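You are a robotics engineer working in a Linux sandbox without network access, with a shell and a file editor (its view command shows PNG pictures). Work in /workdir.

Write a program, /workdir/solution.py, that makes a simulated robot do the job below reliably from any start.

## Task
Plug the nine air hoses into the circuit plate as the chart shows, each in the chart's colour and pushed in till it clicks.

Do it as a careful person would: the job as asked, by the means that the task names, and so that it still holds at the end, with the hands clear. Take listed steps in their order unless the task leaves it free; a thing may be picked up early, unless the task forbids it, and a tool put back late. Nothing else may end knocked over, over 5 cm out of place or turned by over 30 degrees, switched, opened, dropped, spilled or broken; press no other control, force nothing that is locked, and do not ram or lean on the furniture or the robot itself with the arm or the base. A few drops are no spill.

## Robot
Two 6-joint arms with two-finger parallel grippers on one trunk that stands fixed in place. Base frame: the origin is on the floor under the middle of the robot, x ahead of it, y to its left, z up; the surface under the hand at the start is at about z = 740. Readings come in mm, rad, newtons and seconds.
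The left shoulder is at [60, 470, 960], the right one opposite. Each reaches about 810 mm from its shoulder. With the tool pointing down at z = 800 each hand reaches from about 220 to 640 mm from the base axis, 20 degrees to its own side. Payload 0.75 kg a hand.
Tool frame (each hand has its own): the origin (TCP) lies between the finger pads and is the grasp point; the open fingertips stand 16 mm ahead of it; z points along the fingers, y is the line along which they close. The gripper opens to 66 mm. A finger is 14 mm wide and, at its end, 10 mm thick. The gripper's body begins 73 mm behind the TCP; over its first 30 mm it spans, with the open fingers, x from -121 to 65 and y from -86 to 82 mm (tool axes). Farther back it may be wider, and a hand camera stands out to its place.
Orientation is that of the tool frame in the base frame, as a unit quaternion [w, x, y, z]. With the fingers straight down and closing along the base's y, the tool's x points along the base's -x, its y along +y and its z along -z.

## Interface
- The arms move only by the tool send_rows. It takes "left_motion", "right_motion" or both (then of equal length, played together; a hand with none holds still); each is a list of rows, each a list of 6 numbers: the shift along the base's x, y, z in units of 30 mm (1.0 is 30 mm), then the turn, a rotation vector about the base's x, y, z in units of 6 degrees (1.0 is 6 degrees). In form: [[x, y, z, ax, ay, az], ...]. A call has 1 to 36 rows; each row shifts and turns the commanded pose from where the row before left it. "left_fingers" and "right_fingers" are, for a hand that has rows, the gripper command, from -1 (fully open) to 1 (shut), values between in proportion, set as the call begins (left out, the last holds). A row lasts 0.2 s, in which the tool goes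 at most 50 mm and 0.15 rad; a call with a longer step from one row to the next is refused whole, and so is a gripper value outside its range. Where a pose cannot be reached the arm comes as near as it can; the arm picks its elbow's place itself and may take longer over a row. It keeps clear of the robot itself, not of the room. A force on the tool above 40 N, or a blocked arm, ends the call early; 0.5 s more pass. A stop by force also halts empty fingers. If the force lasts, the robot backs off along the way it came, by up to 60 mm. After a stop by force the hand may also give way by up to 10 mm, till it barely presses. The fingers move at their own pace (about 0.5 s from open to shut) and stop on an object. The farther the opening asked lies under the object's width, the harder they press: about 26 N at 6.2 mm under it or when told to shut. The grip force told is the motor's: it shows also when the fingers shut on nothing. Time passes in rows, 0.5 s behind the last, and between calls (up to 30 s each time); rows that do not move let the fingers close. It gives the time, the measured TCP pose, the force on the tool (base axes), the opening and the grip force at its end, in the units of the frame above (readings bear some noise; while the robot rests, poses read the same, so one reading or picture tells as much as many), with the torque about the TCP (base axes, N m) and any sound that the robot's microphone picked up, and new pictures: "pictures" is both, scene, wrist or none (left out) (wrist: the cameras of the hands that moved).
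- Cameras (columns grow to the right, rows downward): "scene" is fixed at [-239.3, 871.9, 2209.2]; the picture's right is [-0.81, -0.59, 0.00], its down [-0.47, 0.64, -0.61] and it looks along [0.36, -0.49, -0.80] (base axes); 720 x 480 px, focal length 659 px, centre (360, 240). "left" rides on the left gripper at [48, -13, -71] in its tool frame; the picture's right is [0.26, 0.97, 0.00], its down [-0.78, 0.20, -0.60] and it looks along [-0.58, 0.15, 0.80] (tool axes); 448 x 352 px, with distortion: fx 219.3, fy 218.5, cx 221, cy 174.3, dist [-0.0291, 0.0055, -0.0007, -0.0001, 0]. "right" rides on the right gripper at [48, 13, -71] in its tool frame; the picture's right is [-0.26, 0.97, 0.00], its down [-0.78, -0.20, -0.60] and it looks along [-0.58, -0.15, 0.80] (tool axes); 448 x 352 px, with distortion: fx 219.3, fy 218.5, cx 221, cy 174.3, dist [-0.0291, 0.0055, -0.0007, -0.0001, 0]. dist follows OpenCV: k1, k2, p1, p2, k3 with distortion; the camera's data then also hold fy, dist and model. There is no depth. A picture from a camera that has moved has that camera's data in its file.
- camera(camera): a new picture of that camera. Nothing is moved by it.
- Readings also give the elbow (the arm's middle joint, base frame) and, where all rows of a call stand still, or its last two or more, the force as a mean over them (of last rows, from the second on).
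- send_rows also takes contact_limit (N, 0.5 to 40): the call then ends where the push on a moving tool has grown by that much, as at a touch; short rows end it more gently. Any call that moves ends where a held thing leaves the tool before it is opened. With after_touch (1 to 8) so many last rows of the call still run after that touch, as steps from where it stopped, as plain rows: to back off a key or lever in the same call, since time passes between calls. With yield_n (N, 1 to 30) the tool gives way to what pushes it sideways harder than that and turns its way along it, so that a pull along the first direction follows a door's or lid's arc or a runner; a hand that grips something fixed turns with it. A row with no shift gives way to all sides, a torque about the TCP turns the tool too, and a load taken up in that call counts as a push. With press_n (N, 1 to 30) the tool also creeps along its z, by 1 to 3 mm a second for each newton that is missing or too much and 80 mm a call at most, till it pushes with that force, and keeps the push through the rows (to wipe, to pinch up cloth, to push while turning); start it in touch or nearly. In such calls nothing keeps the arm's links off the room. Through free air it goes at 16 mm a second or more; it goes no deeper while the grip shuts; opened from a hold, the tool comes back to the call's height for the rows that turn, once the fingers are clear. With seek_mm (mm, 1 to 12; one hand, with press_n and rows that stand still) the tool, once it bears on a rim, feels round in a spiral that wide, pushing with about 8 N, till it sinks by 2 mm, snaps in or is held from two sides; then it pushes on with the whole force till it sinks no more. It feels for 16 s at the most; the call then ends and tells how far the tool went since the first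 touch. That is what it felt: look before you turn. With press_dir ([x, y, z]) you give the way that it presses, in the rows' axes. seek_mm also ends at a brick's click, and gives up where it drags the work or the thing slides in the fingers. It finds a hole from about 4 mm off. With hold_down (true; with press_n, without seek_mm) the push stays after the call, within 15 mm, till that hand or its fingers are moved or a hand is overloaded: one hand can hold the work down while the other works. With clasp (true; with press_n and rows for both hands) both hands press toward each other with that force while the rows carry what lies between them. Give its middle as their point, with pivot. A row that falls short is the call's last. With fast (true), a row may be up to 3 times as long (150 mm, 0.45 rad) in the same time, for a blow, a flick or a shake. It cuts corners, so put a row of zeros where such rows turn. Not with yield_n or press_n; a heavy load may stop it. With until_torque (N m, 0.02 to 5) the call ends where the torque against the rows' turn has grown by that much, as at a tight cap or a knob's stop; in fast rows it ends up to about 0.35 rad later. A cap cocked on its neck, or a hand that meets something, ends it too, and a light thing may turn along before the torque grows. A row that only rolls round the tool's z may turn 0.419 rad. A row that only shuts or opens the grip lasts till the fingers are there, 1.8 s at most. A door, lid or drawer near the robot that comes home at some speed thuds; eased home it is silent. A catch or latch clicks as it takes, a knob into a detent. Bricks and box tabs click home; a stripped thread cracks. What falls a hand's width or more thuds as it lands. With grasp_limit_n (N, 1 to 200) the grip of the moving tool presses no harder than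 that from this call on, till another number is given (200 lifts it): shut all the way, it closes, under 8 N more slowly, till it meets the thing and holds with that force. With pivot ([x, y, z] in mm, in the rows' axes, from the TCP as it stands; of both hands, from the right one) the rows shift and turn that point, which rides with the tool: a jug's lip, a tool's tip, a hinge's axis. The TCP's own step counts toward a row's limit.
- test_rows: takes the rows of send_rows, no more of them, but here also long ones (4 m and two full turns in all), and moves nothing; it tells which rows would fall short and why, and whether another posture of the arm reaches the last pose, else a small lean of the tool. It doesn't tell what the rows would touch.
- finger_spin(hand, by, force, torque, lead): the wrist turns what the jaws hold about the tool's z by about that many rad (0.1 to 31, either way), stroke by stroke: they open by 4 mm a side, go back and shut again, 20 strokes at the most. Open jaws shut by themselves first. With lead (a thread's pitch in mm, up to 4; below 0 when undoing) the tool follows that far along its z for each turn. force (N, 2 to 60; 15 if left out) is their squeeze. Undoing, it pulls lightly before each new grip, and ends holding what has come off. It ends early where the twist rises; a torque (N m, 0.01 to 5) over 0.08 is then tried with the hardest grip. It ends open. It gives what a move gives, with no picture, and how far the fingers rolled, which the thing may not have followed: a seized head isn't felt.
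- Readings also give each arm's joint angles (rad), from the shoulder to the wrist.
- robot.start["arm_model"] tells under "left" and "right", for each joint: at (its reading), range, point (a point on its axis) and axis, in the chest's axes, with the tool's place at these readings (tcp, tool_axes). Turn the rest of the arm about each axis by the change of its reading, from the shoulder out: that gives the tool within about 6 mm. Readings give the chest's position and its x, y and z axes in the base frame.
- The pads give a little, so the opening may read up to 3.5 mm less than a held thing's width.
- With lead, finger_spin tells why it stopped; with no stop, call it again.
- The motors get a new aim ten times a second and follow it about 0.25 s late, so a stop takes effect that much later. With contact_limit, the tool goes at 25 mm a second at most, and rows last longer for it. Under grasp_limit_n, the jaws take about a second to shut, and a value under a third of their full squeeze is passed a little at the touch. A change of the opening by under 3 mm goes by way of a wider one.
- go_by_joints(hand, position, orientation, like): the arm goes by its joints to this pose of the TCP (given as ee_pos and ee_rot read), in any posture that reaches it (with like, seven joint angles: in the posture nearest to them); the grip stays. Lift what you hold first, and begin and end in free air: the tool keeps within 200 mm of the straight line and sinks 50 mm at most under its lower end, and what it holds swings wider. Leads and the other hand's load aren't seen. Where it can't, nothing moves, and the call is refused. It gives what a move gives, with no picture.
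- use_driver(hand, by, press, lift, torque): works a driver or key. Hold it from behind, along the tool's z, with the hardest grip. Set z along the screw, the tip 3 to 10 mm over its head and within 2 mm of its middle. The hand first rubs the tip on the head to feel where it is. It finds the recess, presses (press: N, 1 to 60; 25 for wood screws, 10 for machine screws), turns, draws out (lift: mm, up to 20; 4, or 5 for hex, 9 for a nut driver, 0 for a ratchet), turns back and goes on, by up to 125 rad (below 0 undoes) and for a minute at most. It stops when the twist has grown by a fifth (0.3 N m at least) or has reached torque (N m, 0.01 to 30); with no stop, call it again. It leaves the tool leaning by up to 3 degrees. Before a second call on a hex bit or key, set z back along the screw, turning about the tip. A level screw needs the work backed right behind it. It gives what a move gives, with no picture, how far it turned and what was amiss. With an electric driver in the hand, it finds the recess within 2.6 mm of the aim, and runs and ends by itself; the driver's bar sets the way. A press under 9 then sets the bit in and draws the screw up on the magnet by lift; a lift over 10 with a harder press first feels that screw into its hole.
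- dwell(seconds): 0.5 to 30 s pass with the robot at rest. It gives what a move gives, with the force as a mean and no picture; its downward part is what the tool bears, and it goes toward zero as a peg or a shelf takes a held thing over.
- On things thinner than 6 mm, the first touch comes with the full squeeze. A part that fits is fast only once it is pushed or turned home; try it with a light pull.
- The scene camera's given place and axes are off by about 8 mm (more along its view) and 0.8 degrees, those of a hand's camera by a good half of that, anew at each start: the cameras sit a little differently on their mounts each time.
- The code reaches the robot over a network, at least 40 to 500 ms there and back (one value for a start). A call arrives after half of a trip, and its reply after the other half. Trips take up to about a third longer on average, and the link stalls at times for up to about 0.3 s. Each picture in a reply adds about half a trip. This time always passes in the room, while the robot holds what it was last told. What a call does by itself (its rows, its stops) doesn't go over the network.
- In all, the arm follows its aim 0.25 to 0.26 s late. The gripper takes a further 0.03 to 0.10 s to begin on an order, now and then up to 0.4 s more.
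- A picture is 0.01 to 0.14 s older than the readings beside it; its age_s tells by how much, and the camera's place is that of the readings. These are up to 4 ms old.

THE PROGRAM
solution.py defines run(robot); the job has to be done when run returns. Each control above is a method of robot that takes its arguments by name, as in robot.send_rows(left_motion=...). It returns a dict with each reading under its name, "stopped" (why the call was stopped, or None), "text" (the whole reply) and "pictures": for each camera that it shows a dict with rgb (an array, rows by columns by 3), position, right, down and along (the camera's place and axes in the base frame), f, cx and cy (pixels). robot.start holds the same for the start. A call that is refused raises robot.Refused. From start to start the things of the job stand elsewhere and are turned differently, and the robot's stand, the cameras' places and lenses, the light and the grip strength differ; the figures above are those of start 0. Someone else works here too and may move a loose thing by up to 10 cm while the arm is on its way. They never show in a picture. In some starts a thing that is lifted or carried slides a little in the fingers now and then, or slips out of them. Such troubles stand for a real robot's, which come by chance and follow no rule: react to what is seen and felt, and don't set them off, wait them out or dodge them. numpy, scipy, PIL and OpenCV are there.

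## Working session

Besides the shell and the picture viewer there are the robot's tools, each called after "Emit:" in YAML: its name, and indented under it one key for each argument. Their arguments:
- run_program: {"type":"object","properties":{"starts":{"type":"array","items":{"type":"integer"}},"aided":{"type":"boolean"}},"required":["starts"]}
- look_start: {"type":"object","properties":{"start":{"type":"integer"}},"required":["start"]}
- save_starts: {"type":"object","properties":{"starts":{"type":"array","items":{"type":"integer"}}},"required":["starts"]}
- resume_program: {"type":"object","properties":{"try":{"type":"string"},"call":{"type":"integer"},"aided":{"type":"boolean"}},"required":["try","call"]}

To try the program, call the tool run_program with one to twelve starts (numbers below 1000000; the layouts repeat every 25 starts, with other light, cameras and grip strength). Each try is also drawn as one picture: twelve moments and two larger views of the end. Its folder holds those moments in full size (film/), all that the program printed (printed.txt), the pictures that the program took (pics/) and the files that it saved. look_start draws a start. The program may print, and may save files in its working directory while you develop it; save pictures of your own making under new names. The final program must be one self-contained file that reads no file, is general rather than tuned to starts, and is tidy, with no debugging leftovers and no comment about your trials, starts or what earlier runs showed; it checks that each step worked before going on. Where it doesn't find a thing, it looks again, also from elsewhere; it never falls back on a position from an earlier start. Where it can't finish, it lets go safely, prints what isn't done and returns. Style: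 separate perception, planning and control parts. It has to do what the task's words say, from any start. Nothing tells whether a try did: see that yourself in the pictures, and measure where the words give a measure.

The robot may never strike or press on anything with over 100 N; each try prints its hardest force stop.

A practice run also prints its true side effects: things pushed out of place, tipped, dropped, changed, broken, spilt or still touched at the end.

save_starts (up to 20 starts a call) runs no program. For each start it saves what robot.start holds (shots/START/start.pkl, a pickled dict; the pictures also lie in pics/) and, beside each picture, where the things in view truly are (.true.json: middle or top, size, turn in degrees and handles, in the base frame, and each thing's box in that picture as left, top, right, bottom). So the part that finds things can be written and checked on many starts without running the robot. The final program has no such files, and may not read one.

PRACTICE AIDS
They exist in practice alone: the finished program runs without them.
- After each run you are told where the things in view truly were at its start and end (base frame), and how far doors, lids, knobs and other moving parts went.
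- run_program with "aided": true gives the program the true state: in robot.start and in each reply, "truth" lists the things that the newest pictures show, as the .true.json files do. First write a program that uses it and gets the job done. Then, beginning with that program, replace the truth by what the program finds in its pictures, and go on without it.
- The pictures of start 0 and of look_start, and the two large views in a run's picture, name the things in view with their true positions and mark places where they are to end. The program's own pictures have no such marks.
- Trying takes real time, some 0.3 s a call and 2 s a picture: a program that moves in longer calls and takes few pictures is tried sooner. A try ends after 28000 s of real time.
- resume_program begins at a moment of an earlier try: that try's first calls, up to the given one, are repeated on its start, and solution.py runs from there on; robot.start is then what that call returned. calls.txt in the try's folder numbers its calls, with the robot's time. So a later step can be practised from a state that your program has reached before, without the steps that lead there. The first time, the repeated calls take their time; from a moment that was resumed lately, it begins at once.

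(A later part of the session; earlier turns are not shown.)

```bash
cd /workdir; cat src/a_geometry.py src/b_ports.py
```

```text
"""Plug nine air hoses into the pneumatic circuit plate.

Each hose is lifted by one plug and passed from hand to hand until both hands
hold a plug pin down. The plugs are then guided into their ports by the hand
cameras and pushed till they click. Lengths are in mm, angles in rad unless a
name says degrees, and places are in the robot's base frame.
"""
import itertools
from collections import Counter
from contextlib import contextmanager
from functools import cached_property, lru_cache

import cv2
import numpy as np
from scipy import ndimage

# =============================================================================
# The job and its parts
# =============================================================================

# The chart: colour and the two ports of every hose, in an order that leaves the hands room.
CHART = [
    ('red', 'A2', 'C1'), ('red', 'B2', 'C2'), ('red', 'V2', 'B1'), ('red', 'V4', 'A1'),
    ('yellow', 'R2', 'V12'), ('blue', 'P3', 'R1'), ('blue', 'P2', 'V1'), ('yellow', 'S2', 'V14'), ('blue', 'P1', 'S1'),
]
# The mouths of the ports in the plate's own frame.
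PORTS = {
    'V1': (0, 0), 'V14': (14, 64), 'V12': (14, -64), 'V4': (42, 24), 'V2': (42, -24),
    'P1': (-68, 42), 'P2': (-68, 0), 'P3': (-68, -42), 'S1': (-68, 133), 'S2': (-23, 133),
    'A2': (89, 175), 'A1': (89, 105), 'C1': (165, 173), 'C2': (165, 59),
    'B2': (107, 11), 'B1': (107, -59), 'R2': (38, -127), 'R1': (38, -171),
}
PORT_NAMES = list(PORTS)
PORT_COLOURS = {name: colour for colour, *ports in CHART for name in ports}
PORT_LAYOUT = np.array([PORTS[name] + (0,) for name in PORT_NAMES], float)
# Boxes in the plate's frame (x from and to, y from and to, top): one over the whole plate, and one for each part.
PLATE_OUTLINE = np.array([(-100, 185, -205, 205, 2)])
PLATE_PARTS = np.array([
    (-108, 212, -208, 208, -42), (-75, 245, -206, -188, -29), (-28, 57, -85, 85, -12), (-95, -54, -64, 64, -12), (-96, -6, 112, 199, -12),
    (61, 103, 88, 192, -12), (79, 121, -76, 28, -12), (135, 181, 41, 191, -12), (9, 83, -191, -108, -12),
    (-68, -32, 158, 194, 2), (79, 99, 130, 150, 2), (97, 117, -34, -14, 2), (148, 168, -30, 41, -12),
    (83, 145, -135, -100, -12), *((x - 8, x + 8, y - 8, y + 8, 0) for x, y in PORTS.values())])
TABLE_Z = 740.0
PORT_HEIGHT = 52.5          # of a port's mouth over the table
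HOSE_LENGTH = {'red': 200.0, 'yellow': 200.0, 'blue': 250.0}
BARREL_RADIUS = 6.75
BARREL_HALF = 13.5          # half the length of a plug's coloured barrel
PIN_LENGTH = 9.0
FERRULE_LENGTH = 8.5

# =============================================================================
# Geometry and kinematics
# =============================================================================

HANDS = ('left', 'right')
OTHER = {'left': 'right', 'right': 'left'}
SIDE = {'left': 1.0, 'right': -1.0}
UP = np.array([0.0, 0.0, 1.0])
SHOULDER = {hand: np.array([60.0, 470.0 * SIDE[hand], 960.0]) for hand in HANDS}
PLATFORM_EDGE = np.array([180.0, 0.0, 830.0])      # the front upper edge of the platform that carries the arms
UPPER_ARM = np.array([59.55, 0.0, 300.0])
FOREARM = 300.0
WRIST_TO_TCP = 199.8
JOINT_LOW = np.array([-3.054, -1.815, 0.035, -3.054, -1.833, -3.054])
JOINT_HIGH = np.array([3.054, 1.222, 3.107, 3.054, 2.199, 3.054])
JOINT_STIFFNESS = 1000 * np.array([200.0, 250.0, 230.0, 120.0, 180.0, 15.0])    # N mm per rad
FINGERS_DOWN = np.diag([-1.0, 1.0, -1.0])
FINGERTIP = 16.0            # ahead of the TCP
FINGER_HALF = 7.0           # half a fingertip's width
CAMERA_SEAT = np.array([48.0, 0.0, -71.0])      # in the tool's frame, to within its offset to one side


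def norm(v):
    return float(np.linalg.norm(v))


def unit(v):
    return np.asarray(v, float) / max(norm(v), 1e-9)


def angle_between(a, b):
    return float(np.arccos(np.clip(unit(a) @ unit(b), -1, 1)))


def heading(v):
    return float(np.arctan2(v[1], v[0]))


def perpendiculars(axis):
    first = unit(np.cross(axis, np.eye(3)[np.argmin(np.abs(axis))]))
    return first, np.cross(axis, first)


def rotation(vector):
    return cv2.Rodrigues(np.array(vector, float))[0]


def rotation_vector(R):
    sine = np.array([R[2, 1] - R[1, 2], R[0, 2] - R[2, 0], R[1, 0] - R[0, 1]]) / 2
    angle = np.arctan2(norm(sine), (np.trace(R) - 1) / 2)
    return unit(sine) * angle if angle < 3.0 else cv2.Rodrigues(R)[0].ravel()


def about_y(angle):
    c, s = np.cos(angle), np.sin(angle)
    return np.array([[c, 0, s], [0, 1.0, 0], [-s, 0, c]])


def about_z(angle):
    c, s = np.cos(angle), np.sin(angle)
    return np.array([[c, -s, 0], [s, c, 0], [0, 0, 1.0]])


def from_quaternion(q):
    q = unit(q)
    return rotation(unit(q[1:]) * 2 * np.arctan2(norm(q[1:]), q[0]))


def to_quaternion(R):
    v = rotation_vector(R)
    return [float(c) for c in np.r_[np.cos(norm(v) / 2), np.sin(norm(v) / 2) * unit(v)]]


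def leaning(azimuth, tilt):
    """Fingers pointing towards `azimuth`, `tilt` off straight down, the camera low."""
    return about_z(azimuth) @ about_y(-tilt) @ FINGERS_DOWN


class Pose:
    """A rigid frame: origin p and axes R."""

    def __init__(self, p, R):
        self.p = np.array(p, float)
        self.R = np.array(R, float)

    def __matmul__(self, other):
        return Pose(self.p + self.R @ other.p, self.R @ other.R)

    def inverse(self):
        return Pose(-self.R.T @ self.p, self.R.T)

    def to_world(self, points):
        return np.asarray(points, float) @ self.R.T + self.p

    def to_local(self, points):
        return (np.asarray(points, float) - self.p) @ self.R

    def shifted(self, shift):
        return Pose(self.p + shift, self.R)

    def moved(self, step):
        """Shifted by step[:3] and turned about its origin by step[3:]."""
        return Pose(self.p + step[:3], rotation(step[3:]) @ self.R)

    def step_to(self, other):
        return np.r_[other.p - self.p, rotation_vector(other.R @ self.R.T)]


def arm_frames(hand, q):
    """The elbow's place, the wrist's place and the tool's pose at joint angles q."""
    sign = -SIDE[hand]
    upper = about_z(sign * q[0]) @ about_y(q[1])
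    elbow = SHOULDER[hand] + upper @ UPPER_ARM
    fore = upper @ about_y(q[2])
    wrist = elbow + fore[:, 2] * FOREARM
    R = fore @ about_z(sign * q[3]) @ about_y(q[4]) @ about_z(sign * q[5])
    return elbow, wrist, Pose(wrist + R[:, 2] * WRIST_TO_TCP, R)


def forward(hand, q):
    return arm_frames(hand, q)[2]


def postures(hand, pose, margin=0.04):
    """All joint angles (elbow up) that put the tool at `pose`."""
    sign = -SIDE[hand]
    wrist = pose.p - pose.R[:, 2] * WRIST_TO_TCP - SHOULDER[hand]
    upper, offset = norm(UPPER_ARM), np.arctan2(UPPER_ARM[0], UPPER_ARM[2])
    cosine = (wrist @ wrist - upper ** 2 - FOREARM ** 2) / (2 * upper * FOREARM)
    if abs(cosine) > 1:
        return []
    bend = np.arccos(cosine)
    waist = heading(wrist)
    shoulder = (np.arctan2(norm(wrist[:2]), wrist[2]) - offset
                - np.arctan2(FOREARM * np.sin(bend), upper + FOREARM * cosine))
    M = (about_z(waist) @ about_y(shoulder + bend + offset)).T @ pose.R
    found = []
    for flip in (1, -1):
        q = np.array([sign * waist, shoulder, bend + offset,
                      sign * np.arctan2(flip * M[1, 2], flip * M[0, 2]),
                      flip * np.arccos(np.clip(M[2, 2], -1, 1)),
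                      sign * np.arctan2(flip * M[2, 1], -flip * M[2, 0])])
        if np.all(q > JOINT_LOW + margin) and np.all(q < JOINT_HIGH - margin):
            found.append(q)
    return found


def nearest_posture(hand, pose, like, margin=0.04):
    return min(postures(hand, pose, margin), key=lambda q: norm(q - like), default=None)


def derivative(function, x, steps):
    """Numerical Jacobian of a vector function."""
    value = function(x)
    return np.array([(function(x + step * e) - value) / step
                     for e, step in zip(np.eye(len(x)), np.broadcast_to(steps, len(x)))]).T


def robust_fit(errors, spread, rounds=5, prior=None):
    """The step x, expected near 0 within `spread`, that makes most of errors(x) and all of prior(x) small."""
    spread = np.array(spread, float)
    x = np.zeros(len(spread))
    for _ in range(rounds):
        error, J = errors(x), derivative(errors, x, spread * 1e-4)
        weighted = J.T / (1 + (error / 2) ** 2)
        matrix, vector = weighted @ J + np.diag(spread ** -2), weighted @ error + x / spread ** 2
        if prior:
            J = derivative(prior, x, spread * 1e-4)
            matrix, vector = matrix + J.T @ J, vector + J.T @ prior(x)
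        x -= np.linalg.solve(matrix, vector)
    return x


def arm_jacobian(hand, q):
    here = forward(hand, q)
    return derivative(lambda x: here.step_to(forward(hand, x)), q, 1e-5)


def deflection(hand, q, force):
    """How far the soft joints have to be commanded beyond q for the tool to exert a force."""
    return force @ arm_jacobian(hand, q)[:3] / JOINT_STIFFNESS


def joint_angles(reply, hand):
    return np.array(reply[hand + '_joint angles'], float)[[0, 1, 3, 4, 5, 6]]


# =============================================================================
# Perception: pictures, ports and self-calibration
# =============================================================================

TINTS = {'red': (2, 0.60), 'yellow': (47, 0.72), 'blue': (216, 0.55)}     # hue and saturation
_TURN = np.linspace(0, 2 * np.pi, 24, endpoint=False)
CIRCLE = np.c_[np.cos(_TURN), np.sin(_TURN), np.zeros_like(_TURN)]


class Picture:
    """A hand camera's picture. `pose` is the best estimate of where it was taken."""

    def __init__(self, hand, data, joints):
        self.hand = hand
        self.joints = joints
        self.rgb = np.asarray(data['rgb'])
        self.size = np.array(self.rgb.shape[1::-1])
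        self.focal = np.array([data['f'], data.get('fy', data['f'])], float)
        self.centre = np.array([data['cx'], data['cy']], float)
        self.distortion = np.array(data.get('dist', np.zeros(5)), float)
        axes = np.array([data['right'], data['down'], data['along']], float).T
        self.reported = Pose(data['position'], rotation(rotation_vector(axes)))
        self.pose = self.reported
        self._purity = {}

    def project(self, points, pose=None):
        local = (pose or self.pose).to_local(points)
        x, y = np.moveaxis(local[..., :2] / np.maximum(local[..., 2:], 1e-3), -1, 0)
        k1, k2, p1, p2, _ = self.distortion
        r2 = np.minimum(x * x + y * y, 4.0)
        radial = 1 + k1 * r2 + k2 * r2 * r2
        bent = np.stack([x * radial + 2 * p1 * x * y + p2 * (r2 + 2 * x * x),
                         y * radial + 2 * p2 * x * y + p1 * (r2 + 2 * y * y)], -1)
        return bent * self.focal + self.centre

    def rays(self, pixels):
        """Directions through pixels, scaled to unit depth."""
        plain = (np.array(pixels, float).reshape(-1, 1, 2) - self.centre) / self.focal
        plain = cv2.undistortPoints(plain, np.eye(3), self.distortion).reshape(-1, 2)
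        return np.c_[plain, np.ones(len(plain))] @ self.pose.R.T

    def on_level(self, pixels, z):
        rays = self.rays(pixels)
        return self.pose.p + rays * ((z - self.pose.p[2]) / np.minimum(rays[:, 2:], -1e-3))

    def depth(self, points):
        return self.pose.to_local(points)[..., 2]

    def shows(self, points, border=4):
        pixels = self.project(points)
        inside = np.all((pixels > border) & (pixels < self.size - 1 - border), axis=-1)
        return inside & (self.depth(points) > 30)

    @cached_property
    def colours(self):
        """The picture with its colour cast removed; most of the room is grey."""
        image = self.rgb.astype(np.float32)
        lit = image[::4, ::4].reshape(-1, 3)
        lit = lit[(lit.mean(1) > 45) & (lit.max(1) < 245)]
        if len(lit) < 100:
            return image
        tint = lit / lit.mean(1, keepdims=True)
        spread = np.abs(tint - 1).max(1)
        grey = tint[spread <= max(0.2, np.percentile(spread, 10))]
        return image / np.median(grey, axis=0)

    @cached_property
    def brightness(self):
        return np.ascontiguousarray(self.colours[..., :2].mean(2))

    @cached_property
    def brass(self):
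        return np.clip(self.brightness - self.colours[..., 2], 0, None)

    def purity(self, colour):
        """Per pixel, how much it has of a hose's colour: about 1 on it and 0 off it."""
        if colour not in self._purity:
            hue, saturation = TINTS[colour]
            top, bottom = self.colours.max(2), self.colours.min(2)
            hues = cv2.cvtColor(self.colours / 255, cv2.COLOR_RGB2HSV)[..., 0]
            off = np.abs((hues - hue + 180) % 360 - 180)
            self._purity[colour] = np.clip((top - bottom - 5) / (top + 5) / saturation, 0, 1) * np.clip(
                (24 - off) / 10, 0, 1)
        return self._purity[colour]


def sample(image, pixels):
    """Interpolated values of an image at an array of pixels."""
    flat = np.asarray(pixels, np.float32).reshape(-1, 1, 2)
    values = cv2.remap(image, flat, None, cv2.INTER_LINEAR, borderMode=cv2.BORDER_REPLICATE)
    return values.reshape(np.shape(pixels)[:-1] + image.shape[2:])


def paint(shapes, centre, half):
    """Antialiased patch of convex shapes (pixel outlines with a value each)."""
    fine = 4
    patch = np.zeros(((2 * half + 1) * fine,) * 2, np.uint8)
    for outline, value in shapes:
        hull = cv2.convexHull(outline.astype(np.float32))[:, 0]
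        corners = np.round(((hull - centre + half + 0.5) * fine - 0.5) * 16).astype(np.int32)
        cv2.fillConvexPoly(patch, corners, value, cv2.LINE_8, 4)
    return cv2.resize(patch.astype(np.float32) / 255, (2 * half + 1,) * 2, interpolation=cv2.INTER_AREA)


def match_template(image, template, weight, centre, radius):
    """Best weighted correlation within `radius` pixels of `centre`: pixel and score."""
    side = template.shape[0] + 2 * radius
    window = cv2.getRectSubPix(image, (side, side), (float(centre[0]), float(centre[1])))
    weight = weight / weight.sum()
    template = cv2.GaussianBlur(template, (0, 0), 0.8)
    template = template - (template * weight).sum()
    template /= np.sqrt((template * template * weight).sum()) + 1e-6

    def correlate(values, kernel):
        return cv2.matchTemplate(values, kernel.astype(np.float32), cv2.TM_CCORR)

    variance = correlate(window * window, weight) - correlate(window, weight) ** 2
    score = correlate(window, template * weight) / np.sqrt(np.maximum(variance, 0) + 9)
    row, column = np.unravel_index(score.argmax(), score.shape)
    if not (0 < row < 2 * radius and 0 < column < 2 * radius):
        return np.array(centre), 0.0
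    offset = [0.5 * (a - c) / (a - 2 * b + c - 1e-9)
              for a, b, c in (score[row, column - 1:column + 2], score[row - 1:row + 2, column])]
    return centre + np.array([column, row]) + offset - radius, float(score[row, column])


def find_port(picture, place, tolerance):
    """The pixel of the empty port expected within `tolerance` mm of `place`, or None."""
    sight = picture.pose.p - place
    if not picture.shows(place) or norm(sight) > 420 or unit(sight)[2] < 0.2:
        return None

    def ring(radius, height=0.0):
        return picture.project(place + radius * CIRCLE + height * UP)

    centre = picture.project(place)
    body = np.vstack([ring(8), ring(8, -6.5)])
    half = int(np.abs(body - centre).max() * 1.3 + 3)
    if half > 70:
        return None
    radius = int(tolerance * picture.focal[0] / picture.depth(place) + 2)
    collar, collar_score = match_template(
        picture.brass, paint([(body, 200), (ring(8), 255), (ring(3.9, 0.3), 0)], centre, half),
        paint([(np.vstack([ring(10.5, 1.5), ring(10.5, -8)]), 255)], centre, half), centre, radius)
    if collar_score < 0.72:
        return None
    hole, hole_score = match_template(
        picture.brightness, paint([(ring(8), 255), (ring(3.2, 0.3), 0)], centre, half),
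        paint([(ring(6), 255)], centre, half), collar, 3)
    return hole if hole_score > 0.6 and norm(hole - collar) < 1.8 else None


def guess_plate_poses(picture, port_z):
    """Likely poses of the plate, best first, from the brass spots in one picture."""
    mask = (picture.brass > np.maximum(14, 0.2 * picture.brightness)).astype(np.uint8)
    mask = cv2.morphologyEx(mask, cv2.MORPH_CLOSE, np.ones((3, 3), np.uint8))
    _, _, stats, centres = cv2.connectedComponentsWithStats(mask)
    if len(centres) < 5:
        return []
    spots = picture.on_level(centres[1:], port_z - 2)
    depth = picture.depth(spots)
    area = stats[1:, cv2.CC_STAT_AREA] * (depth / picture.focal[0]) ** 2
    keep = (area > 70) & (area < 600) & (depth < 450)
    spots, pixels = spots[keep], centres[1:][keep]
    guesses = {}
    for spot, port, yaw in itertools.product(spots, PORT_LAYOUT, np.radians(np.arange(-16, 17, 4))):
        plate = Pose(spot - about_z(yaw) @ port, about_z(yaw))
        gaps = np.linalg.norm(plate.to_world(PORT_LAYOUT)[:, None] - spots, axis=2)
        close = np.flatnonzero(gaps.min(1) < 14)
        if len(close) >= 5:
            guesses[tuple(close), tuple(gaps.argmin(1)[close])] = plate
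    poses = []
    for ports, matches in sorted(guesses, key=lambda pairs: -len(pairs[0]))[:8]:
        plate, layout = guesses[ports, matches], PORT_LAYOUT[list(ports)] - 2 * UP
        step = robust_fit(lambda x: (picture.project(plate.moved(x).to_world(layout))
                                     - pixels[list(matches)]).ravel() / 2, [25] * 3 + [0.1] * 3)
        poses.append(plate.moved(step))
    return poses


def find_ports(picture, plate, tolerance, skip=()):
    """Pixels of the empty ports, by their index in the layout."""
    pixels = {index: find_port(picture, place, tolerance)
              for index, place in enumerate(plate.to_world(PORT_LAYOUT)) if PORT_NAMES[index] not in skip}
    return {index: pixel for index, pixel in pixels.items() if pixel is not None}


class Calibration:
    """Estimates the plate's pose, the joints' zero errors and the cameras' seats from the ports."""

    ARM = {'left': 4, 'right': 16}      # where an arm's 6 joint and 6 seat values begin
    ARM_SPREAD = [0.012, 0.012, 0.012, 0.04, 0.03, 0.04, 3.0, 3.0, 5.0, 0.007, 0.007, 0.007]
    SPREAD = np.array([300.0, 300.0, 1.0, 0.2] + ARM_SPREAD * 2)
    MEAN = np.r_[400.0, -80.0, TABLE_Z + PORT_HEIGHT, np.zeros(25)]
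    VIEW_NOISE = np.array([0.5] * 3 + [0.002] * 3)
    PIXEL_NOISE = 0.35

    def __init__(self):
        self.values = self.MEAN.copy()
        self.sightings = []
        self.terms = []

    def plate(self, values=None):
        values = self.values if values is None else values
        return Pose(values[:3], about_z(values[3]))

    def port(self, name):
        return self.plate().to_world(PORT_LAYOUT[PORT_NAMES.index(name)])

    def joint_errors(self, hand):
        return self.values[self.ARM[hand]:][:6]

    def correction(self, hand, joints, values=None):
        """The rigid motion from where the readings put the hand to where it is."""
        errors = (self.values if values is None else values)[self.ARM[hand]:][:6]
        return forward(hand, joints + errors) @ forward(hand, joints).inverse()

    def camera_pose(self, picture, values=None):
        values = self.values if values is None else values
        seat = values[self.ARM[picture.hand] + 6:][:6]
        return (self.correction(picture.hand, picture.joints, values) @ picture.reported
                @ Pose(seat[:3], rotation(seat[3:])))

    def search(self, picture):
        """Learn from a picture without knowing where the plate is. True if it was found."""
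        picture.pose = self.camera_pose(picture)
        options = [find_ports(picture, plate, 5) for plate in guess_plate_poses(picture, self.values[2])]
        found = max(options, key=len, default={})
        if len(found) < 6:
            return False
        self.sightings.append((picture, found))
        self.refit()
        return True

    def learn(self, picture, tolerance=5, skip=()):
        """Learn from the ports that a picture shows near their expected places."""
        picture.pose = self.camera_pose(picture)
        found = find_ports(picture, self.plate(), tolerance, skip)
        if len(found) >= 2:
            self.sightings.append((picture, found))
            self.terms.append(self._linearise(picture, found))
            self._solve()
            picture.pose = self.camera_pose(picture)
        return found

    def port_as_seen(self, picture, name, skip=()):
        """A port's place in the frame of one picture, and whether the picture shows the port empty."""
        found = find_ports(picture, self.plate(), 3, skip)
        if not found:
            return self.port(name), False
        places, seen = self.plate().to_world(PORT_LAYOUT[list(found)]), np.array(list(found.values()))
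        step = robust_fit(lambda x: (picture.project(places, picture.pose.moved(x)) - seen).ravel() / self.PIXEL_NOISE,
                          self.VIEW_NOISE * 1.5, 3)
        place = picture.pose.to_world(picture.pose.moved(step).to_local(self.port(name)))
        return place, PORT_NAMES.index(name) in found

    def refit(self):
        for _ in range(4):
            self.terms = [self._linearise(*sighting) for sighting in self.sightings]
            self._solve()

    def _linearise(self, picture, found):
        layout, seen = PORT_LAYOUT[list(found)], np.array(list(found.values())).ravel()

        def pixels(x):
            camera = self.camera_pose(picture, x[:-6]).moved(x[-6:])
            return picture.project(self.plate(x).to_world(layout), camera).ravel()

        x = np.r_[self.values, np.zeros(6)]
        slopes = derivative(pixels, x, 1e-5)
        J, view = slopes[:, :-6], slopes[:, -6:] * self.VIEW_NOISE
        error = seen - pixels(x)
        loose = view * 100
        stray = error - loose @ np.linalg.solve(loose.T @ loose + np.eye(6), loose.T @ error)
        noise = self.PIXEL_NOISE ** 2 + np.maximum(np.abs(stray) - 0.5, 0) ** 2 * 4
        weight = np.linalg.inv(view @ view.T + np.diag(noise))
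        return J.T @ weight @ J, J.T @ weight @ (error + J @ self.values)

    def _solve(self):
        matrix = np.diag(self.SPREAD ** -2) + sum(term[0] for term in self.terms)
        vector = self.MEAN * self.SPREAD ** -2 + sum(term[1] for term in self.terms)
        self.values = np.linalg.solve(matrix, vector)
```

```bash
cd /workdir; cat src/c_plugs.py
```

```text
# =============================================================================
# Perception: plugs and hoses
# =============================================================================

# The barrel's outline as (place along the axis, radius); the pin is at the positive end.
BARREL_PROFILE = [(-BARREL_HALF, BARREL_RADIUS - 2.1), (2.2 - BARREL_HALF, BARREL_RADIUS),
                  (BARREL_HALF - 1.3, BARREL_RADIUS), (BARREL_HALF, BARREL_RADIUS - 1.3)]


class Plug:
    """The middle of a plug's barrel and the direction in which its pin points."""

    def __init__(self, centre, axis, quality=0.0, doubtful=False):
        self.centre = np.array(centre, float)
        self.axis = unit(axis)
        self.quality = quality      # the share of its outline that the pictures bear out
        self.doubtful = doubtful    # no hose is clearly seen to leave just one of its ends

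    def point(self, along):
        return self.centre + np.multiply.outer(along, self.axis)

    @property
    def tip(self):
        return self.point(BARREL_HALF + PIN_LENGTH)

    @property
    def tail(self):
        return self.point(-BARREL_HALF - FERRULE_LENGTH)

    def carried(self, pose):
        """The same plug, given in the frame `pose`, in that frame's parent."""
        return Plug(pose.to_world(self.centre), pose.R @ self.axis, self.quality)

    def reversed(self):
        return Plug(self.centre, -self.axis, self.quality)

    def surface(self):
        across = CIRCLE[:, :2] @ np.array(perpendiculars(self.axis))
        return np.vstack([self.point(along) + radius * across for along, radius in BARREL_PROFILE])


def outline(picture, plug, count=48):
    """Evenly spread points of the barrel's silhouette and their outward normals in the picture."""
    points = plug.surface()
    hull = cv2.convexHull(picture.project(points).astype(np.float32), returnPoints=False)[:, 0]
    points = points[np.r_[hull, hull[0]]]
    pixels = picture.project(points)
    run = np.r_[0, np.cumsum(np.linalg.norm(np.diff(pixels, axis=0), axis=1))]
    marks = (np.arange(count) + 0.5) * run[-1] / count
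    spread = np.stack([np.interp(marks, run, coordinate) for coordinate in points.T], 1)
    tangents = np.diff(pixels, axis=0)[np.clip(np.searchsorted(run, marks) - 1, 0, len(hull) - 1)]
    normals = tangents[:, ::-1] * [1, -1] / (np.linalg.norm(tangents, axis=1, keepdims=True) + 1e-9)
    outward = np.sign(np.sum(normals * (picture.project(spread) - pixels.mean(0)), axis=1))
    return spread, normals * outward[:, None]


def find_edges(picture, colour, pixels, normals, reach):
    """How far along each normal the colour ends; NaN where it does not within `reach` pixels."""
    offsets = np.arange(-reach - 3, reach + 3.1, 0.5)
    lines = pixels[:, None] + offsets[None, :, None] * normals[:, None]
    purity, colours = sample(picture.purity(colour), lines), sample(picture.colours, lines)
    drop = (purity[:, :-12] + purity[:, 3:-9] - purity[:, 9:-3] - purity[:, 12:]) / 2
    best = np.argmax(drop - 0.25 * (offsets[6:-6] / reach) ** 2, axis=1)
    rows = np.arange(len(pixels))
    window = colours[rows[:, None], best[:, None] + np.arange(1, 12)]
    contrast = window[:, 0] - window[:, -1]
    strength = np.sum(contrast ** 2, axis=1)
    inside = np.einsum('nkc,nc->nk', window - window[:, -1:], contrast) / (strength[:, None] + 1e-6)
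    edge = offsets[best + 1] + 0.5 * (np.clip(inside, 0, 1).sum(1) - 0.5)
    seen = (drop[rows, best] > 0.3) & (strength > 12 ** 2) & np.all((pixels > 2) & (pixels < picture.size - 3), 1)
    return np.where(seen, edge, np.nan)


def fit_plug(pictures, colour, guess, prior, reach=6):
    """Fit the barrel's silhouette to the pictures. prior(plug) lists errors in standard deviations."""
    plug = guess
    for span in (reach, reach, 4, 3, 3):
        edges = []
        for picture in pictures:
            points, normals = outline(picture, plug)
            pixels = picture.project(points)
            offsets = find_edges(picture, colour, pixels, normals, span)
            seen = np.isfinite(offsets)
            edges.append((picture, points[seen] - plug.centre, normals[seen],
                          (pixels + offsets[:, None] * normals)[seen]))
        turns = np.array(perpendiculars(plug.axis))

        def moved(x):
            return Plug(plug.centre + x[:3], rotation(x[3:] @ turns) @ plug.axis)

        def misfit(x):
            turn = rotation(x[3:] @ turns)
            return np.concatenate([np.sum((picture.project(plug.centre + x[:3] + arms @ turn.T) - found) * normals, 1)
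                                   for picture, arms, normals, found in edges])

        step = robust_fit(lambda x: misfit(x) / (span / 6), [8, 8, 8, 0.3, 0.3], 3, lambda x: prior(moved(x)))
        agreeing = np.sum(np.abs(misfit(step)) < 1.0)
        plug = moved(step)
    plug.quality = agreeing / (48 * len(pictures))
    return plug


def barrel_blobs(picture, colour):
    """Thick patches of a hose's colour: centre pixel, long direction, width and length in pixels."""
    mask = (cv2.GaussianBlur(picture.purity(colour), (0, 0), 0.7) > 0.55).astype(np.uint8)
    mask = ndimage.binary_fill_holes(mask, np.ones((3, 3))) & (
        cv2.morphologyEx(mask, cv2.MORPH_CLOSE, np.ones((5, 5), np.uint8)) > 0)
    thickness = cv2.distanceTransform(mask.astype(np.uint8), cv2.DIST_L2, cv2.DIST_MASK_PRECISE)
    unclaimed, blobs = thickness.copy(), []
    while unclaimed.max() > 2.2 and len(blobs) < 30:
        row, column = np.unravel_index(unclaimed.argmax(), unclaimed.shape)
        radius = float(unclaimed[row, column])
        labels, _ = ndimage.label(unclaimed > 0.62 * radius, np.ones((3, 3)))
        core = labels == labels[row, column]
        body = cv2.distanceTransform((~core).astype(np.uint8), cv2.DIST_L2, 5) < 0.62 * radius + 0.5
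        unclaimed[cv2.dilate(body.astype(np.uint8), np.ones((3, 3), np.uint8)) > 0] = 0
        pixels = np.argwhere(body & mask)[:, ::-1].astype(float)
        variances, directions = np.linalg.eigh(np.cov(pixels.T))
        blobs.append((pixels.mean(0), directions[:, 1], 2 * radius - 0.5, np.sqrt(12 * variances[1])))
    return blobs


def hose_evidence(picture, colour, plug):
    """How clearly a hose of the colour leaves the plug's tail, from 0 to 1."""
    across = unit(np.cross(plug.axis, plug.centre - picture.pose.p))
    fans = [plug.tail + np.outer(np.arange(3, 16, 2), unit(slant * across - plug.axis))
            for slant in np.linspace(-0.5, 0.5, 9)]
    return float(sample(picture.purity(colour), picture.project(np.array(fans))).mean(1).max())


def pin_forward(pictures, colour, plug):
    """The plug turned so that its hose leaves the tail, which is seldom the lower end."""
    margin = np.mean([hose_evidence(picture, colour, plug) - hose_evidence(picture, colour, plug.reversed())
                      for picture in pictures]) - 0.6 * plug.axis[2]
    return Plug(plug.centre, plug.axis if margin > 0 else -plug.axis, plug.quality, abs(margin) < 0.4)


def lying_prior(plug):
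    return np.array([(plug.centre[2] - TABLE_Z - BARREL_RADIUS - 0.5) / 1.5, plug.axis[2] / 0.05])


def lying_plugs(picture, colour):
    """The plugs of a colour that lie on the table."""
    plugs = []
    for pixel, direction, width, length in barrel_blobs(picture, colour):
        centre, ahead = picture.on_level([pixel, pixel + direction], TABLE_Z + BARREL_RADIUS)
        size = width * picture.depth(centre) / picture.focal[0] / (2 * BARREL_RADIUS)
        if 0.7 < size < 1.4 and length > 1.1 * width:
            plug = fit_plug([picture], colour, Plug(centre, ahead - centre), lying_prior, 4)
            plug = fit_plug([picture], colour, pin_forward([picture], colour, plug), lying_prior, 3)
            whole = picture.shows(plug.point(np.array([-BARREL_HALF, BARREL_HALF]))).all()
            if whole and plug.quality > 0.6 and abs(plug.axis[2]) < 0.35:
                plugs.append(pin_forward([picture], colour, plug))
    return plugs


def hose_stretches(picture, colour, plug):
    """The straight stretches of the hose that leaves a lying plug, each given as a plug lying in its place."""
    labels, _ = ndimage.label(picture.purity(colour) > 0.4, np.ones((3, 3)))
    pixels = np.argwhere(labels)
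    if not len(pixels):
        return []
    points, labels = picture.on_level(pixels[:, ::-1], TABLE_Z + 3), labels[tuple(pixels.T)]
    start = np.linalg.norm(points - plug.point(-BARREL_HALF - FERRULE_LENGTH - 12), axis=1) < 12
    points, found = points[np.isin(labels, labels[start])], []
    for point in points:
        if all(norm(point - other.centre) > 10 for other in found):
            near = points[np.linalg.norm(points - point, axis=1) < 15, :2]
            variances, directions = np.linalg.eigh(np.cov(near.T, bias=True))
            if variances[0] < 2.3 ** 2 and variances[1] > 7.5 ** 2:
                found.append(Plug(np.r_[near.mean(0), TABLE_Z + BARREL_RADIUS], np.r_[directions[:, 1], 0]))
    return found


def near_prior(expected, shift, turn):
    return lambda plug: np.r_[(plug.centre - expected.centre) / shift, (plug.axis - expected.axis) / turn]


def looks_like(picture, plug, other):
    """Whether two plugs are the same, given that a picture says little about distance."""
    sight, apart = other.centre - picture.pose.p, plug.centre - other.centre
    return norm(np.cross(unit(sight), apart)) < 10 and norm(apart) < 0.3 * norm(sight)


def loose_plugs(pictures, colour, seated):
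    """The plugs of a colour, in any position, that two pictures from different places show besides the `seated` ones."""
    plugs, origins = [], np.array([picture.pose.p for picture in pictures])
    for blobs in itertools.product(*(barrel_blobs(picture, colour) for picture in pictures)):
        rays = np.array([picture.rays([blob[0], blob[0] + blob[1]]) for picture, blob in zip(pictures, blobs)])
        depths = np.linalg.lstsq(rays[:, 0].T * [1, -1], origins[1] - origins[0], rcond=None)[0]
        points = origins + depths[:, None] * rays[:, 0]
        sizes = depths * [blob[2] for blob in blobs] / pictures[0].focal[0] / (2 * BARREL_RADIUS)
        if norm(points[0] - points[1]) < 8 and norm(points[0] - origins[0]) < 350 and np.all((sizes > 0.65) & (sizes < 1.5)):
            sight, across = unit(rays[0, 0]), unit(rays[0, 1] - rays[0, 0])
            guesses = [Plug(points.mean(0), np.cos(tilt) * across + np.sin(tilt) * sight) for tilt in (-1, -0.5, 0, 0.5, 1)]
            plug = max((fit_plug(pictures, colour, guess, near_prior(guess, 10, 1), 4) for guess in guesses),
                       key=lambda fit: fit.quality)
            plug = pin_forward(pictures, colour, plug)
            plugs.append(pin_forward(pictures, colour, fit_plug(pictures, colour, plug, near_prior(plug, 10, 1), 3)))
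    return [plug for plug in plugs if plug.quality > 0.67
            and not any(all(looks_like(picture, plug, other) for picture in pictures) for other in seated)]


def shows_barrel(picture, colour, plug):
    """Whether a picture has the colour all over the pin's half of a barrel, which hides the mouth of its port."""
    across = unit(np.cross(plug.axis, plug.centre - picture.pose.p))
    points = plug.point(np.linspace(0, BARREL_HALF, 6)) + np.multiply.outer([[-3.5], [0], [3.5]], across)
    coloured = sample(picture.purity(colour), picture.project(points)) > 0.35
    return picture.shows(points).all() and coloured.mean() > 0.85


def neck_place(pictures, colour, plug, distance):
    """Where to pinch a plug's hose: a distance behind the barrel's middle, or nearer if the hose bends away before."""
    sides, marks = np.array(perpendiculars(plug.axis)), np.arange(-1.95, 2, 0.13) + 0.01
    bends = np.array([bend for bend in itertools.product(marks, marks) if norm(bend) < 2.2])
    runs = np.arange(2, 39, 2.0)
    spreads = np.array([np.clip((runs - first) / length, 0, 1) for first, length in ((0, 38), (8, 22), (8, 12), (16, 12))])
    angles = np.linalg.norm(bends, axis=1)[:, None, None]
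    turns = angles * spreads
    steps = np.sin(turns)[..., None] * (bends @ sides / angles[:, 0])[:, None, None] - np.cos(turns)[..., None] * plug.axis
    curves = plug.tail + 2.0 * np.cumsum(steps, axis=2)
    score = -0.1 * np.sum((bends - sides @ UP) ** 2, axis=1)[:, None] - [0, 0.01, 0.02, 0.02]
    for picture in pictures:
        tinted = cv2.GaussianBlur(picture.purity(colour), (0, 0), 2.5)
        score += np.stack([sample(tinted, picture.project(curves[:, index])).mean(1) for index in range(len(spreads))], 1)
    best = np.unravel_index(score.argmax(), score.shape)
    behind = runs + BARREL_HALF + FERRULE_LENGTH
    return curves[best][(behind <= distance - 6) | (behind <= distance) & (turns[best] < 0.8)][-1]


def believed(tilt):
    """A picture says little about a tilt towards the camera, so only a large one is believed."""
    return tilt ** 3 / (tilt ** 2 + 0.1 ** 2)


def guess_plugs(picture, colour):
    """Plugs that would explain the thick patches of a colour, placed by their apparent size, pin down."""
    guesses = []
    for pixel, direction, width, length in barrel_blobs(picture, colour):
        if width > 7 and length < 3.5 * width:
            ray, ahead = picture.rays([pixel, pixel + direction])
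            centre = picture.pose.p + ray * 2 * BARREL_RADIUS * picture.focal[0] / width * np.sqrt(norm(ray))
            edge_on = unit(np.cross(ray, ahead))
            guesses.append(Plug(centre, edge_on[2] * edge_on - UP if length > 1.3 * width else -UP))
    return guesses


def hanging_plug(picture, colour, expected, tolerance, seated=()):
    """The plug, none of the `seated` ones, that hangs within `tolerance` mm of where it is expected, or None."""
    ahead, plugs = unit((expected.centre - picture.pose.p) * [1, 1, 0]), []
    for guess in [expected] + guess_plugs(picture, colour):
        if norm(guess.centre - expected.centre) < tolerance + 30:
            free = fit_plug([picture], colour, guess, lambda plug: plug.axis[:2] / 0.15)
            tilt = believed(free.axis @ ahead)
            start = Plug(free.centre, free.axis + (tilt - free.axis @ ahead) * ahead)
            plugs.append(fit_plug([picture], colour, start, lambda plug: (plug.axis[None] @ ahead - tilt) / 0.01, 3))
    return max((plug for plug in plugs if plug.quality > 0.5 and norm(plug.centre - expected.centre) < tolerance
                and not any(looks_like(picture, plug, other) for other in seated)),
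               key=lambda plug: plug.quality - norm(plug.centre - expected.centre) / 100, default=None)


def held_plug(picture, colour, tool, expected):
    """The plug between the fingers, in the tool's frame, fitted from where it is expected there."""
    def fit(start, axis, spread):
        def prior(plug):
            local = plug.carried(tool.inverse())
            slip = local.centre - expected.centre
            return np.r_[local.centre[1] / 0.7, local.axis[1] / 0.02, slip @ expected.axis / 6,
                         np.cross(slip, expected.axis)[1] / 1.5, np.cross(local.axis, axis)[1] / spread]

        return fit_plug([picture], colour, start.carried(tool), prior).carried(tool.inverse())

    kept = fit(expected, expected.axis, 0.008)
    if kept.quality < 0.6:
        kept = max([kept] + [fit(Plug(expected.point(slip), expected.axis), expected.axis, 0.008) for slip in (-5, 5)],
                   key=lambda plug: plug.quality - 0.015 * norm(plug.centre - expected.centre))
    free = fit(kept, expected.axis, 0.1)
    turned = fit(free, about_y(believed(np.cross(expected.axis, free.axis)[1])) @ expected.axis, 0.008)
    return turned if turned.quality > 0.55 else kept
```

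```bash
cd /workdir; sed -n 1,360p src/d_plan.py
```

```text
# =============================================================================
# Planning: postures, obstacles and routes
# =============================================================================

FULL_OPENING = 66.0
PICK_OPENING = 28.0
PINCH_OPENING = 17.0
RELEASE_OPENING = 26.0
HOLDING = 2 * BARREL_RADIUS


class Trouble(Exception):
    """A step did not work out."""


def shortfall(value, wanted):
    return np.maximum(wanted - value, 0.0) ** 2


def cheapest(options, further=lambda option: 0.0):
    """The best of (cost, option) pairs; further(option) is a cost on top, worked out only where it matters."""
    best = (np.inf, None)
    for cost, option in sorted(options, key=lambda pair: pair[0]):
        if cost > best[0] - 0.7:
            break
        best = min(best, (cost + further(option), option), key=lambda pair: pair[0])
    return best


def chosen(pair, purpose):
    if pair[1] is None:
        raise Trouble(f'no way found to {purpose}')
    return pair[1]


def strain(q, precise=False):
    """The cost of a posture near the arm's limits or folded up on itself; precise work also needs a bent wrist."""
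    return (150 * shortfall(q[2], 0.7) + 400 * shortfall(2.5, q[2]) + 2000 * shortfall(JOINT_HIGH[1] - q[1], 0.17)
            + 0.3 * abs(q[3]) + 40 * np.sum(shortfall(2.4, np.abs(q[[3, 5]]))) + precise * 300 * shortfall(abs(q[4]), 0.3))


def postures_near(hand, pose):
    """The postures for a pose, drawn towards the shoulder as far as is needed to reach it easily."""
    homeward = unit(np.r_[(SHOULDER[hand] - pose.p)[:2], 0])
    for distance in range(0, 400, 10):
        options = [q for q in postures(hand, pose.shifted(homeward * distance)) if q[2] > 0.62]
        if options:
            return options
    raise Trouble(f'the {hand} arm cannot reach {pose.p.round()}')


def posture_near(hand, pose, like=None):
    return min(postures_near(hand, pose), key=lambda q: strain(q) if like is None else norm(q - like))


def shifted_posture(hand, q, shift):
    """The posture like q that has the hand shifted, as far as the arm reaches."""
    return posture_near(hand, forward(hand, q).shifted(shift), q)


def posture_towards(hand, q, pose):
    """The posture close to q that comes nearest to a pose; the tool's turn gives way rather than its place."""
    weights, low, high = np.array([1.0] * 3 + [50.0] * 3), np.where(np.arange(6) == 2, 0.55, JOINT_LOW + 0.06), JOINT_HIGH - 0.06
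    free = np.ones(6)
    for _ in range(4):
        J = arm_jacobian(hand, q) * weights[:, None] * free
        q = q + np.linalg.solve(J.T @ J + 200 * np.eye(6), J.T @ (weights * forward(hand, q).step_to(pose)))
        free *= (low < q) & (q < high)
        q = np.clip(q, low, high)
    return q


def straight_path(hand, start, goal, count=12):
    """Postures along the straight way from the posture `start` to the pose `goal`, without a flip of the wrist."""
    origin = forward(hand, start)
    step, path = origin.step_to(goal), [start]
    for share in np.arange(1, count + 1) / count:
        pose = origin.moved(step * share)
        q = nearest_posture(hand, pose, path[-1], 0.0)
        path.append(posture_towards(hand, path[-1], pose) if q is None or np.abs(q - path[-1]).max() > 0.5 else q)
    return path


def along(path, share):
    """The posture a share of the way along a list of postures."""
    place = share * (len(path) - 1)
    index = min(int(place), len(path) - 2)
    return path[index] + (place - index) * (path[index + 1] - path[index])


def stretches(paths, first, last):
    """The parts of some hands' paths between two shares of the way."""
    return {hand: [along(path, share) for share in np.linspace(first, last, 17)] for hand, path in paths.items()}


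@lru_cache(None)
def hand_shape(hand, opening, padding=0.0):
    """Boxes (middles and half sizes) that cover a hand, and points on their edges, in its tool frame."""
    camera = -13 * SIDE[hand]
    boxes = [[(-27, -86, -112), (22, 86, -76)], [(30, camera - 16, -98), (62, camera + 16, -72)],
             [(-121, -28, -140), (-60, 28, -105)], [(-60, -38, -235), (38, 38, -105)]]
    for sign in (1, -1):
        for half, thickness, back, front in ((7, 10, -6, FINGERTIP), (17, 16, -28, -6), (28, 27, -76, -28)):
            inner, outer = sorted((sign * opening / 2, sign * (opening / 2 + thickness)))
            boxes.append([(-half, inner, back), (half, outer, front)])
    middles, halves = np.mean(boxes, axis=1), np.diff(boxes, axis=1)[:, 0] / 2
    halves[:4] += padding
    edges = np.array([s for s in itertools.product((-1, 0, 1), repeat=3) if s.count(0) < 2])
    return middles, halves, (middles[:, None] + halves[:, None] * edges).reshape(-1, 3)


def gaps_to_hand(hand, pose, opening, points, padding=0.0):
    """Signed distances from points to a hand."""
    middles, halves, _ = hand_shape(hand, opening, padding)
    beyond = np.abs(np.ascontiguousarray(pose.to_local(points).T) - middles[..., None]) - halves[..., None]
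    return (np.sqrt(np.square(np.maximum(beyond, 0)).sum(1)) + np.minimum(beyond.max(1), 0)).min(0)


def hand_points(hand, pose, opening, padding=0.0):
    return pose.to_world(hand_shape(hand, opening, padding)[2])


def clash(poses, openings):
    """The cost of the hands coming near each other; their bodies need more room than their fingers."""
    if norm(poses['left'].p - poses['right'].p) > 450:
        return 0.0
    gap = min(gaps_to_hand(hand, poses[hand], openings[hand],
                           hand_points(other, poses[other], openings[other], 8), 8).min() for hand, other in OTHER.items())
    return 0.5 * shortfall(gap, 8)


def platform_gap(hand, pose, opening):
    """The distance between a hand and the robot's own platform."""
    if pose.p[0] > PLATFORM_EDGE[0] + 250 or pose.p[2] > PLATFORM_EDGE[2] + 180:
        return np.inf
    edge = PLATFORM_EDGE + np.outer(pose.p[1] + np.arange(-200, 201, 10), [0, 1, 0])
    beyond = (hand_points(hand, pose, opening) - PLATFORM_EDGE)[:, [0, 2]]
    return min(gaps_to_hand(hand, pose, opening, edge).min(), beyond.max(1).min())


def slack(length, plugs):
    """How much longer a hose is than the way between two plugs."""
    first, second = (plug.point(-BARREL_HALF - FERRULE_LENGTH - 15) for plug in plugs)
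    return length - norm(first - second)


def tautness(length, plugs):
    """The cost of stretching a hose between two plugs."""
    return 0.3 * shortfall(slack(length, plugs), 50)


def hose_room(plugs, length):
    """Points of the room that a hose takes between two upright plugs: its arch, leaning either way, and the eye in it."""
    first, second = (plug.tail for plug in plugs)
    t = np.linspace(0, 1, 13)[:, None]
    chord = first + (second - first) * t * t * (3 - 2 * t)
    rises = np.arange(20, 130, 5)[:, None, None] * (4 * t * (1 - t)) ** 0.7
    lengths = np.linalg.norm(np.diff(chord + rises * UP, axis=1), axis=2).sum(1)
    rise, aside = rises[np.argmin(np.abs(lengths - length))], 0.35 * unit(np.cross(second - first, UP))
    return np.vstack([(chord + rise * lean)[1:-1] for lean in (UP, 0.94 * UP + aside, 0.94 * UP - aside, 0.6 * UP)])


def entanglement(hand, pose, opening, hose):
    """The cost of a hand's nearness to the points of hoses."""
    return 0.01 * shortfall(gaps_to_hand(hand, pose, opening, hose), 15).sum() if len(hose) else 0.0


def plug_over(port, height):
    """An upright plug whose tip is `height` over a port's mouth."""
    return Plug(port + (height + PIN_LENGTH + BARREL_HALF) * UP, -UP)


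def seated_plug(port):
    return plug_over(port, -PIN_LENGTH)


class Scene:
    """What the hands have to keep clear of: table, wall, chart, plate and the hoses plugged so far."""

    def __init__(self, plate, seated=(), setbacks=(), boxes=PLATE_OUTLINE):
        self.plate = plate
        self.boxes = boxes
        self.seated = set(seated)
        self.setbacks = setbacks        # (hand, pose) at which a step has failed; the next plan differs
        self.plugs = np.array([self.port(name) + height * UP for name in seated for height in (8, 19, 29)])
        self.hoses = np.vstack([np.empty((0, 3))] + [self.hose(ports[0]) for _, *ports in CHART])

    def port(self, name):
        return self.plate.to_world(PORT_LAYOUT[PORT_NAMES.index(name)])

    def hose(self, name):
        """The room taken by the hose of a port, if both its ends are in."""
        colour, *ports = next(hose for hose in CHART if name in hose)
        if not self.seated.issuperset(ports):
            return np.empty((0, 3))
        return hose_room([seated_plug(self.port(port)) for port in ports], HOSE_LENGTH[colour])

    def with_ports(self, *names):
        return Scene(self.plate, self.seated.union(names), self.setbacks)

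    def seated_plugs(self):
        return [seated_plug(self.port(name)) for name in self.seated]

    def in_detail(self):
        return Scene(self.plate, self.seated, self.setbacks, PLATE_PARTS)

    def clearances(self, points):
        """How far points are over the table and the plate's fittings, and from the chart and the wall."""
        x, y, z = self.plate.to_local(points).T
        height = z + PORT_HEIGHT
        beyond = np.array([-x, x, -y, y, z]) - (self.boxes * [-1, 1, -1, 1, 1])[..., None]
        return np.array([height, beyond.max(1).min(0),
                         np.maximum((225 - x) * 0.87 + height * 0.5, np.abs(y) - 250), y + 555]).min(1)

    def crowding(self, hand, pose, opening):
        """The cost of a hand's nearness to all that."""
        cost = shortfall(self.clearances(hand_points(hand, pose, opening)), [-1, 4, 15, 5]) @ [2, 1, 0.5, 0.1]
        cost += 0.5 * shortfall(platform_gap(hand, pose, opening), 12)
        if len(self.plugs):
            cost += 0.5 * shortfall(gaps_to_hand(hand, pose, opening, self.plugs).reshape(-1, 3).min(1) - 7, 10).sum()
        cost += entanglement(hand, pose, opening, self.hoses)
        failures = sum(np.exp(-norm(pose.step_to(failed) / ([35] * 3 + [0.3] * 3)) ** 2)
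                       for failing, failed in self.setbacks if failing == hand)
        return float(cost + 6 * failures * (1 + failures))

    def obstruction(self, plug):
        """The cost of a carried plug's nearness to all that."""
        points = np.array([plug.tip, plug.centre])
        cost = shortfall(self.clearances(points)[1], 12)
        for others, weight in ((self.plugs, 0.3), (self.hoses, 0.03)):
            if len(others):
                cost += weight * shortfall(np.linalg.norm(others[:, None] - points, axis=2).min(), 22)
        return float(cost)


def route(scene, starts, goals, openings, load):
    """Lists of postures that take the hands to `goals`, which gives each moving hand postures to choose from.

    load(poses, openings) is the cost of the hose in hand.
    """
    def effort(paths):
        return sum(np.abs(np.diff(path, axis=0)).sum() + strain(path[-1]) for path in paths.values())

    def risk(paths):
        total = 0.0
        for share in np.linspace(0, 1, 20)[1:-1]:
            poses = {hand: forward(hand, along(paths[hand], share) if hand in paths else starts[hand]) for hand in HANDS}
            total += clash(poses, openings) + load(poses, openings) + sum(
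                scene.crowding(hand, poses[hand], openings[hand]) + 0.1 * shortfall(poses[hand].p[2], floors[hand])
                for hand in paths)
        return total / 4

    def detour(hand, path, rise, retreat, shares):
        start, goal = (forward(hand, q) for q in path)
        vias = []
        for share in shares:
            q = along(path, share)
            pose = forward(hand, q)
            place = start.p + share * (goal.p - start.p) + rise * UP + retreat * unit(SHOULDER[hand] - pose.p)
            try:
                vias.append(posture_near(hand, Pose(place, pose.R), q))
            except Trouble:
                vias.append(q)
        return [path[0], *vias, path[1]]

    floors = {hand: min(forward(hand, starts[hand]).p[2], forward(hand, goals[hand][0]).p[2]) - 5 for hand in goals}
    direct = [{hand: [starts[hand], q] for hand, q in zip(goals, choice)} for choice in itertools.product(*goals.values())]
    detours = [{hand: detour(hand, path, rise, retreat, shares) for hand, path in paths.items()}
               for paths in sorted(direct, key=effort)[:2] for shares in ((0.25, 0.75), (0.05, 0.95))
               for rise, retreat in ((0, 0), (50, 0), (110, 0), (0, 30), (50, 50))]
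    return cheapest([(effort(paths), paths) for paths in direct + detours], risk)[1]


# =============================================================================
# Planning: picking, handing over and plugging in
# =============================================================================

GRIP_ANGLE = np.radians(54)     # between the fingers and a held plug's pin
NECK = 50.0                     # how far behind a barrel's middle a helping hand holds the hose
HANDOVER_Z = 985.0              # of a hanging plug: over all plugged hoses
HANG_AHEAD = 72.0               # how far ahead of the holding hand the free plug hangs
# The stages in which a hand comes up to a hanging plug: how far back it is along its fingers, and on the level.
STAND_OFFS = ((90, 10), (18, 18), (0, 0))


def grip_at(centre, angle, ahead=0.0):
    """A plug as it sits between the fingers, in the tool's frame."""
    axis = np.array([np.sin(angle), 0, np.cos(angle)])
    return Plug(centre + ahead * axis, axis)


def grip_angle(grip):
    return float(np.arctan2(grip.axis[0], grip.axis[2]))


def table_grip(angle):
    """The grip on a lying plug that has the fingertips' lower corners on the table."""
    depth = FINGER_HALF * abs(np.cos(angle)) + FINGERTIP * np.sin(angle) - BARREL_RADIUS - 0.5
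    return grip_at([0, 0, depth / np.sin(angle)], angle)


def neck_grip(angle):
    return grip_at([0, 0, 7.5], angle, NECK)


AIR_GRIP = grip_at([1.5, 0, 9.5], GRIP_ANGLE)
NECK_GRIP = neck_grip(GRIP_ANGLE)


def by_the_neck(grip):
    return grip.centre @ grip.axis > 0.8 * NECK


def free_length(colour, *grips):
    """A hose's length; held by the neck, it is like a shorter one held by the plug."""
    return HOSE_LENGTH[colour] - (NECK - 6) * sum(by_the_neck(grip) for grip in grips)


def fit_for_plugging(grip):
    """Whether the fingers hold the barrel well, and they and the camera stay clear of the port."""
    foremost, deepest = np.array([[FINGER_HALF, 0, FINGERTIP], [-FINGER_HALF, 0, FINGERTIP]]) - grip.centre
    return (abs(grip_angle(grip) - GRIP_ANGLE + 0.02) < 0.2 and -2 < foremost @ grip.axis < BARREL_HALF - 1
            and np.cross(deepest, grip.axis)[1] > 2.5)


def pose_around(plug, grip, azimuth):
    """The tool's pose that has `plug` at `grip` in its frame, with the fingers closing across `azimuth`."""
    def frame(axis, across):
        across = unit(across - (across @ axis) * axis)
        return np.column_stack([across[[1, 2, 0]] * axis[[2, 0, 1]] - across[[2, 0, 1]] * axis[[1, 2, 0]], across, axis])

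    R = frame(plug.axis, about_z(azimuth)[:, 1]) @ frame(grip.axis, np.array([0, 1.0, 0])).T
    return Pose(plug.centre - R @ grip.centre, R)


def azimuths(hand, first, last, step):
    """Directions for a hand's fingers, given in degrees from straight ahead towards the other arm."""
    return -SIDE[hand] * np.radians(np.arange(first, last + 1, step))


def places_round(place, radii, heights):
    return [place + radius * about_z(turn)[:, 0] + height * UP
            for radius in radii for turn in np.radians(np.arange(0, 360, 30)) for height in heights]


def rest_postures(scene, hand):
    return postures_near(hand, Pose([scene.plate.p[0] - 30, 330 * SIDE[hand], 1030], leaning(-0.3 * SIDE[hand], 0.2)))


def on_bench(scene, place):
    """Whether a plug can lie at a place; the chart and the next bench have things of the same colours."""
    x, y, _ = scene.plate.to_local(place)
    return -180 < x < 420 and abs(y) < 620 and (place[2] < TABLE_Z + 15 or scene.clearances(place[None])[2] > 25)


def over_plate(scene, place, margin=0.0):
    x, y, _ = scene.plate.to_local(place)
    return bool(np.all(np.array([-x, x, -y, y]) < PLATE_PARTS[0, :4] * [-1, 1, -1, 1] + margin))
```

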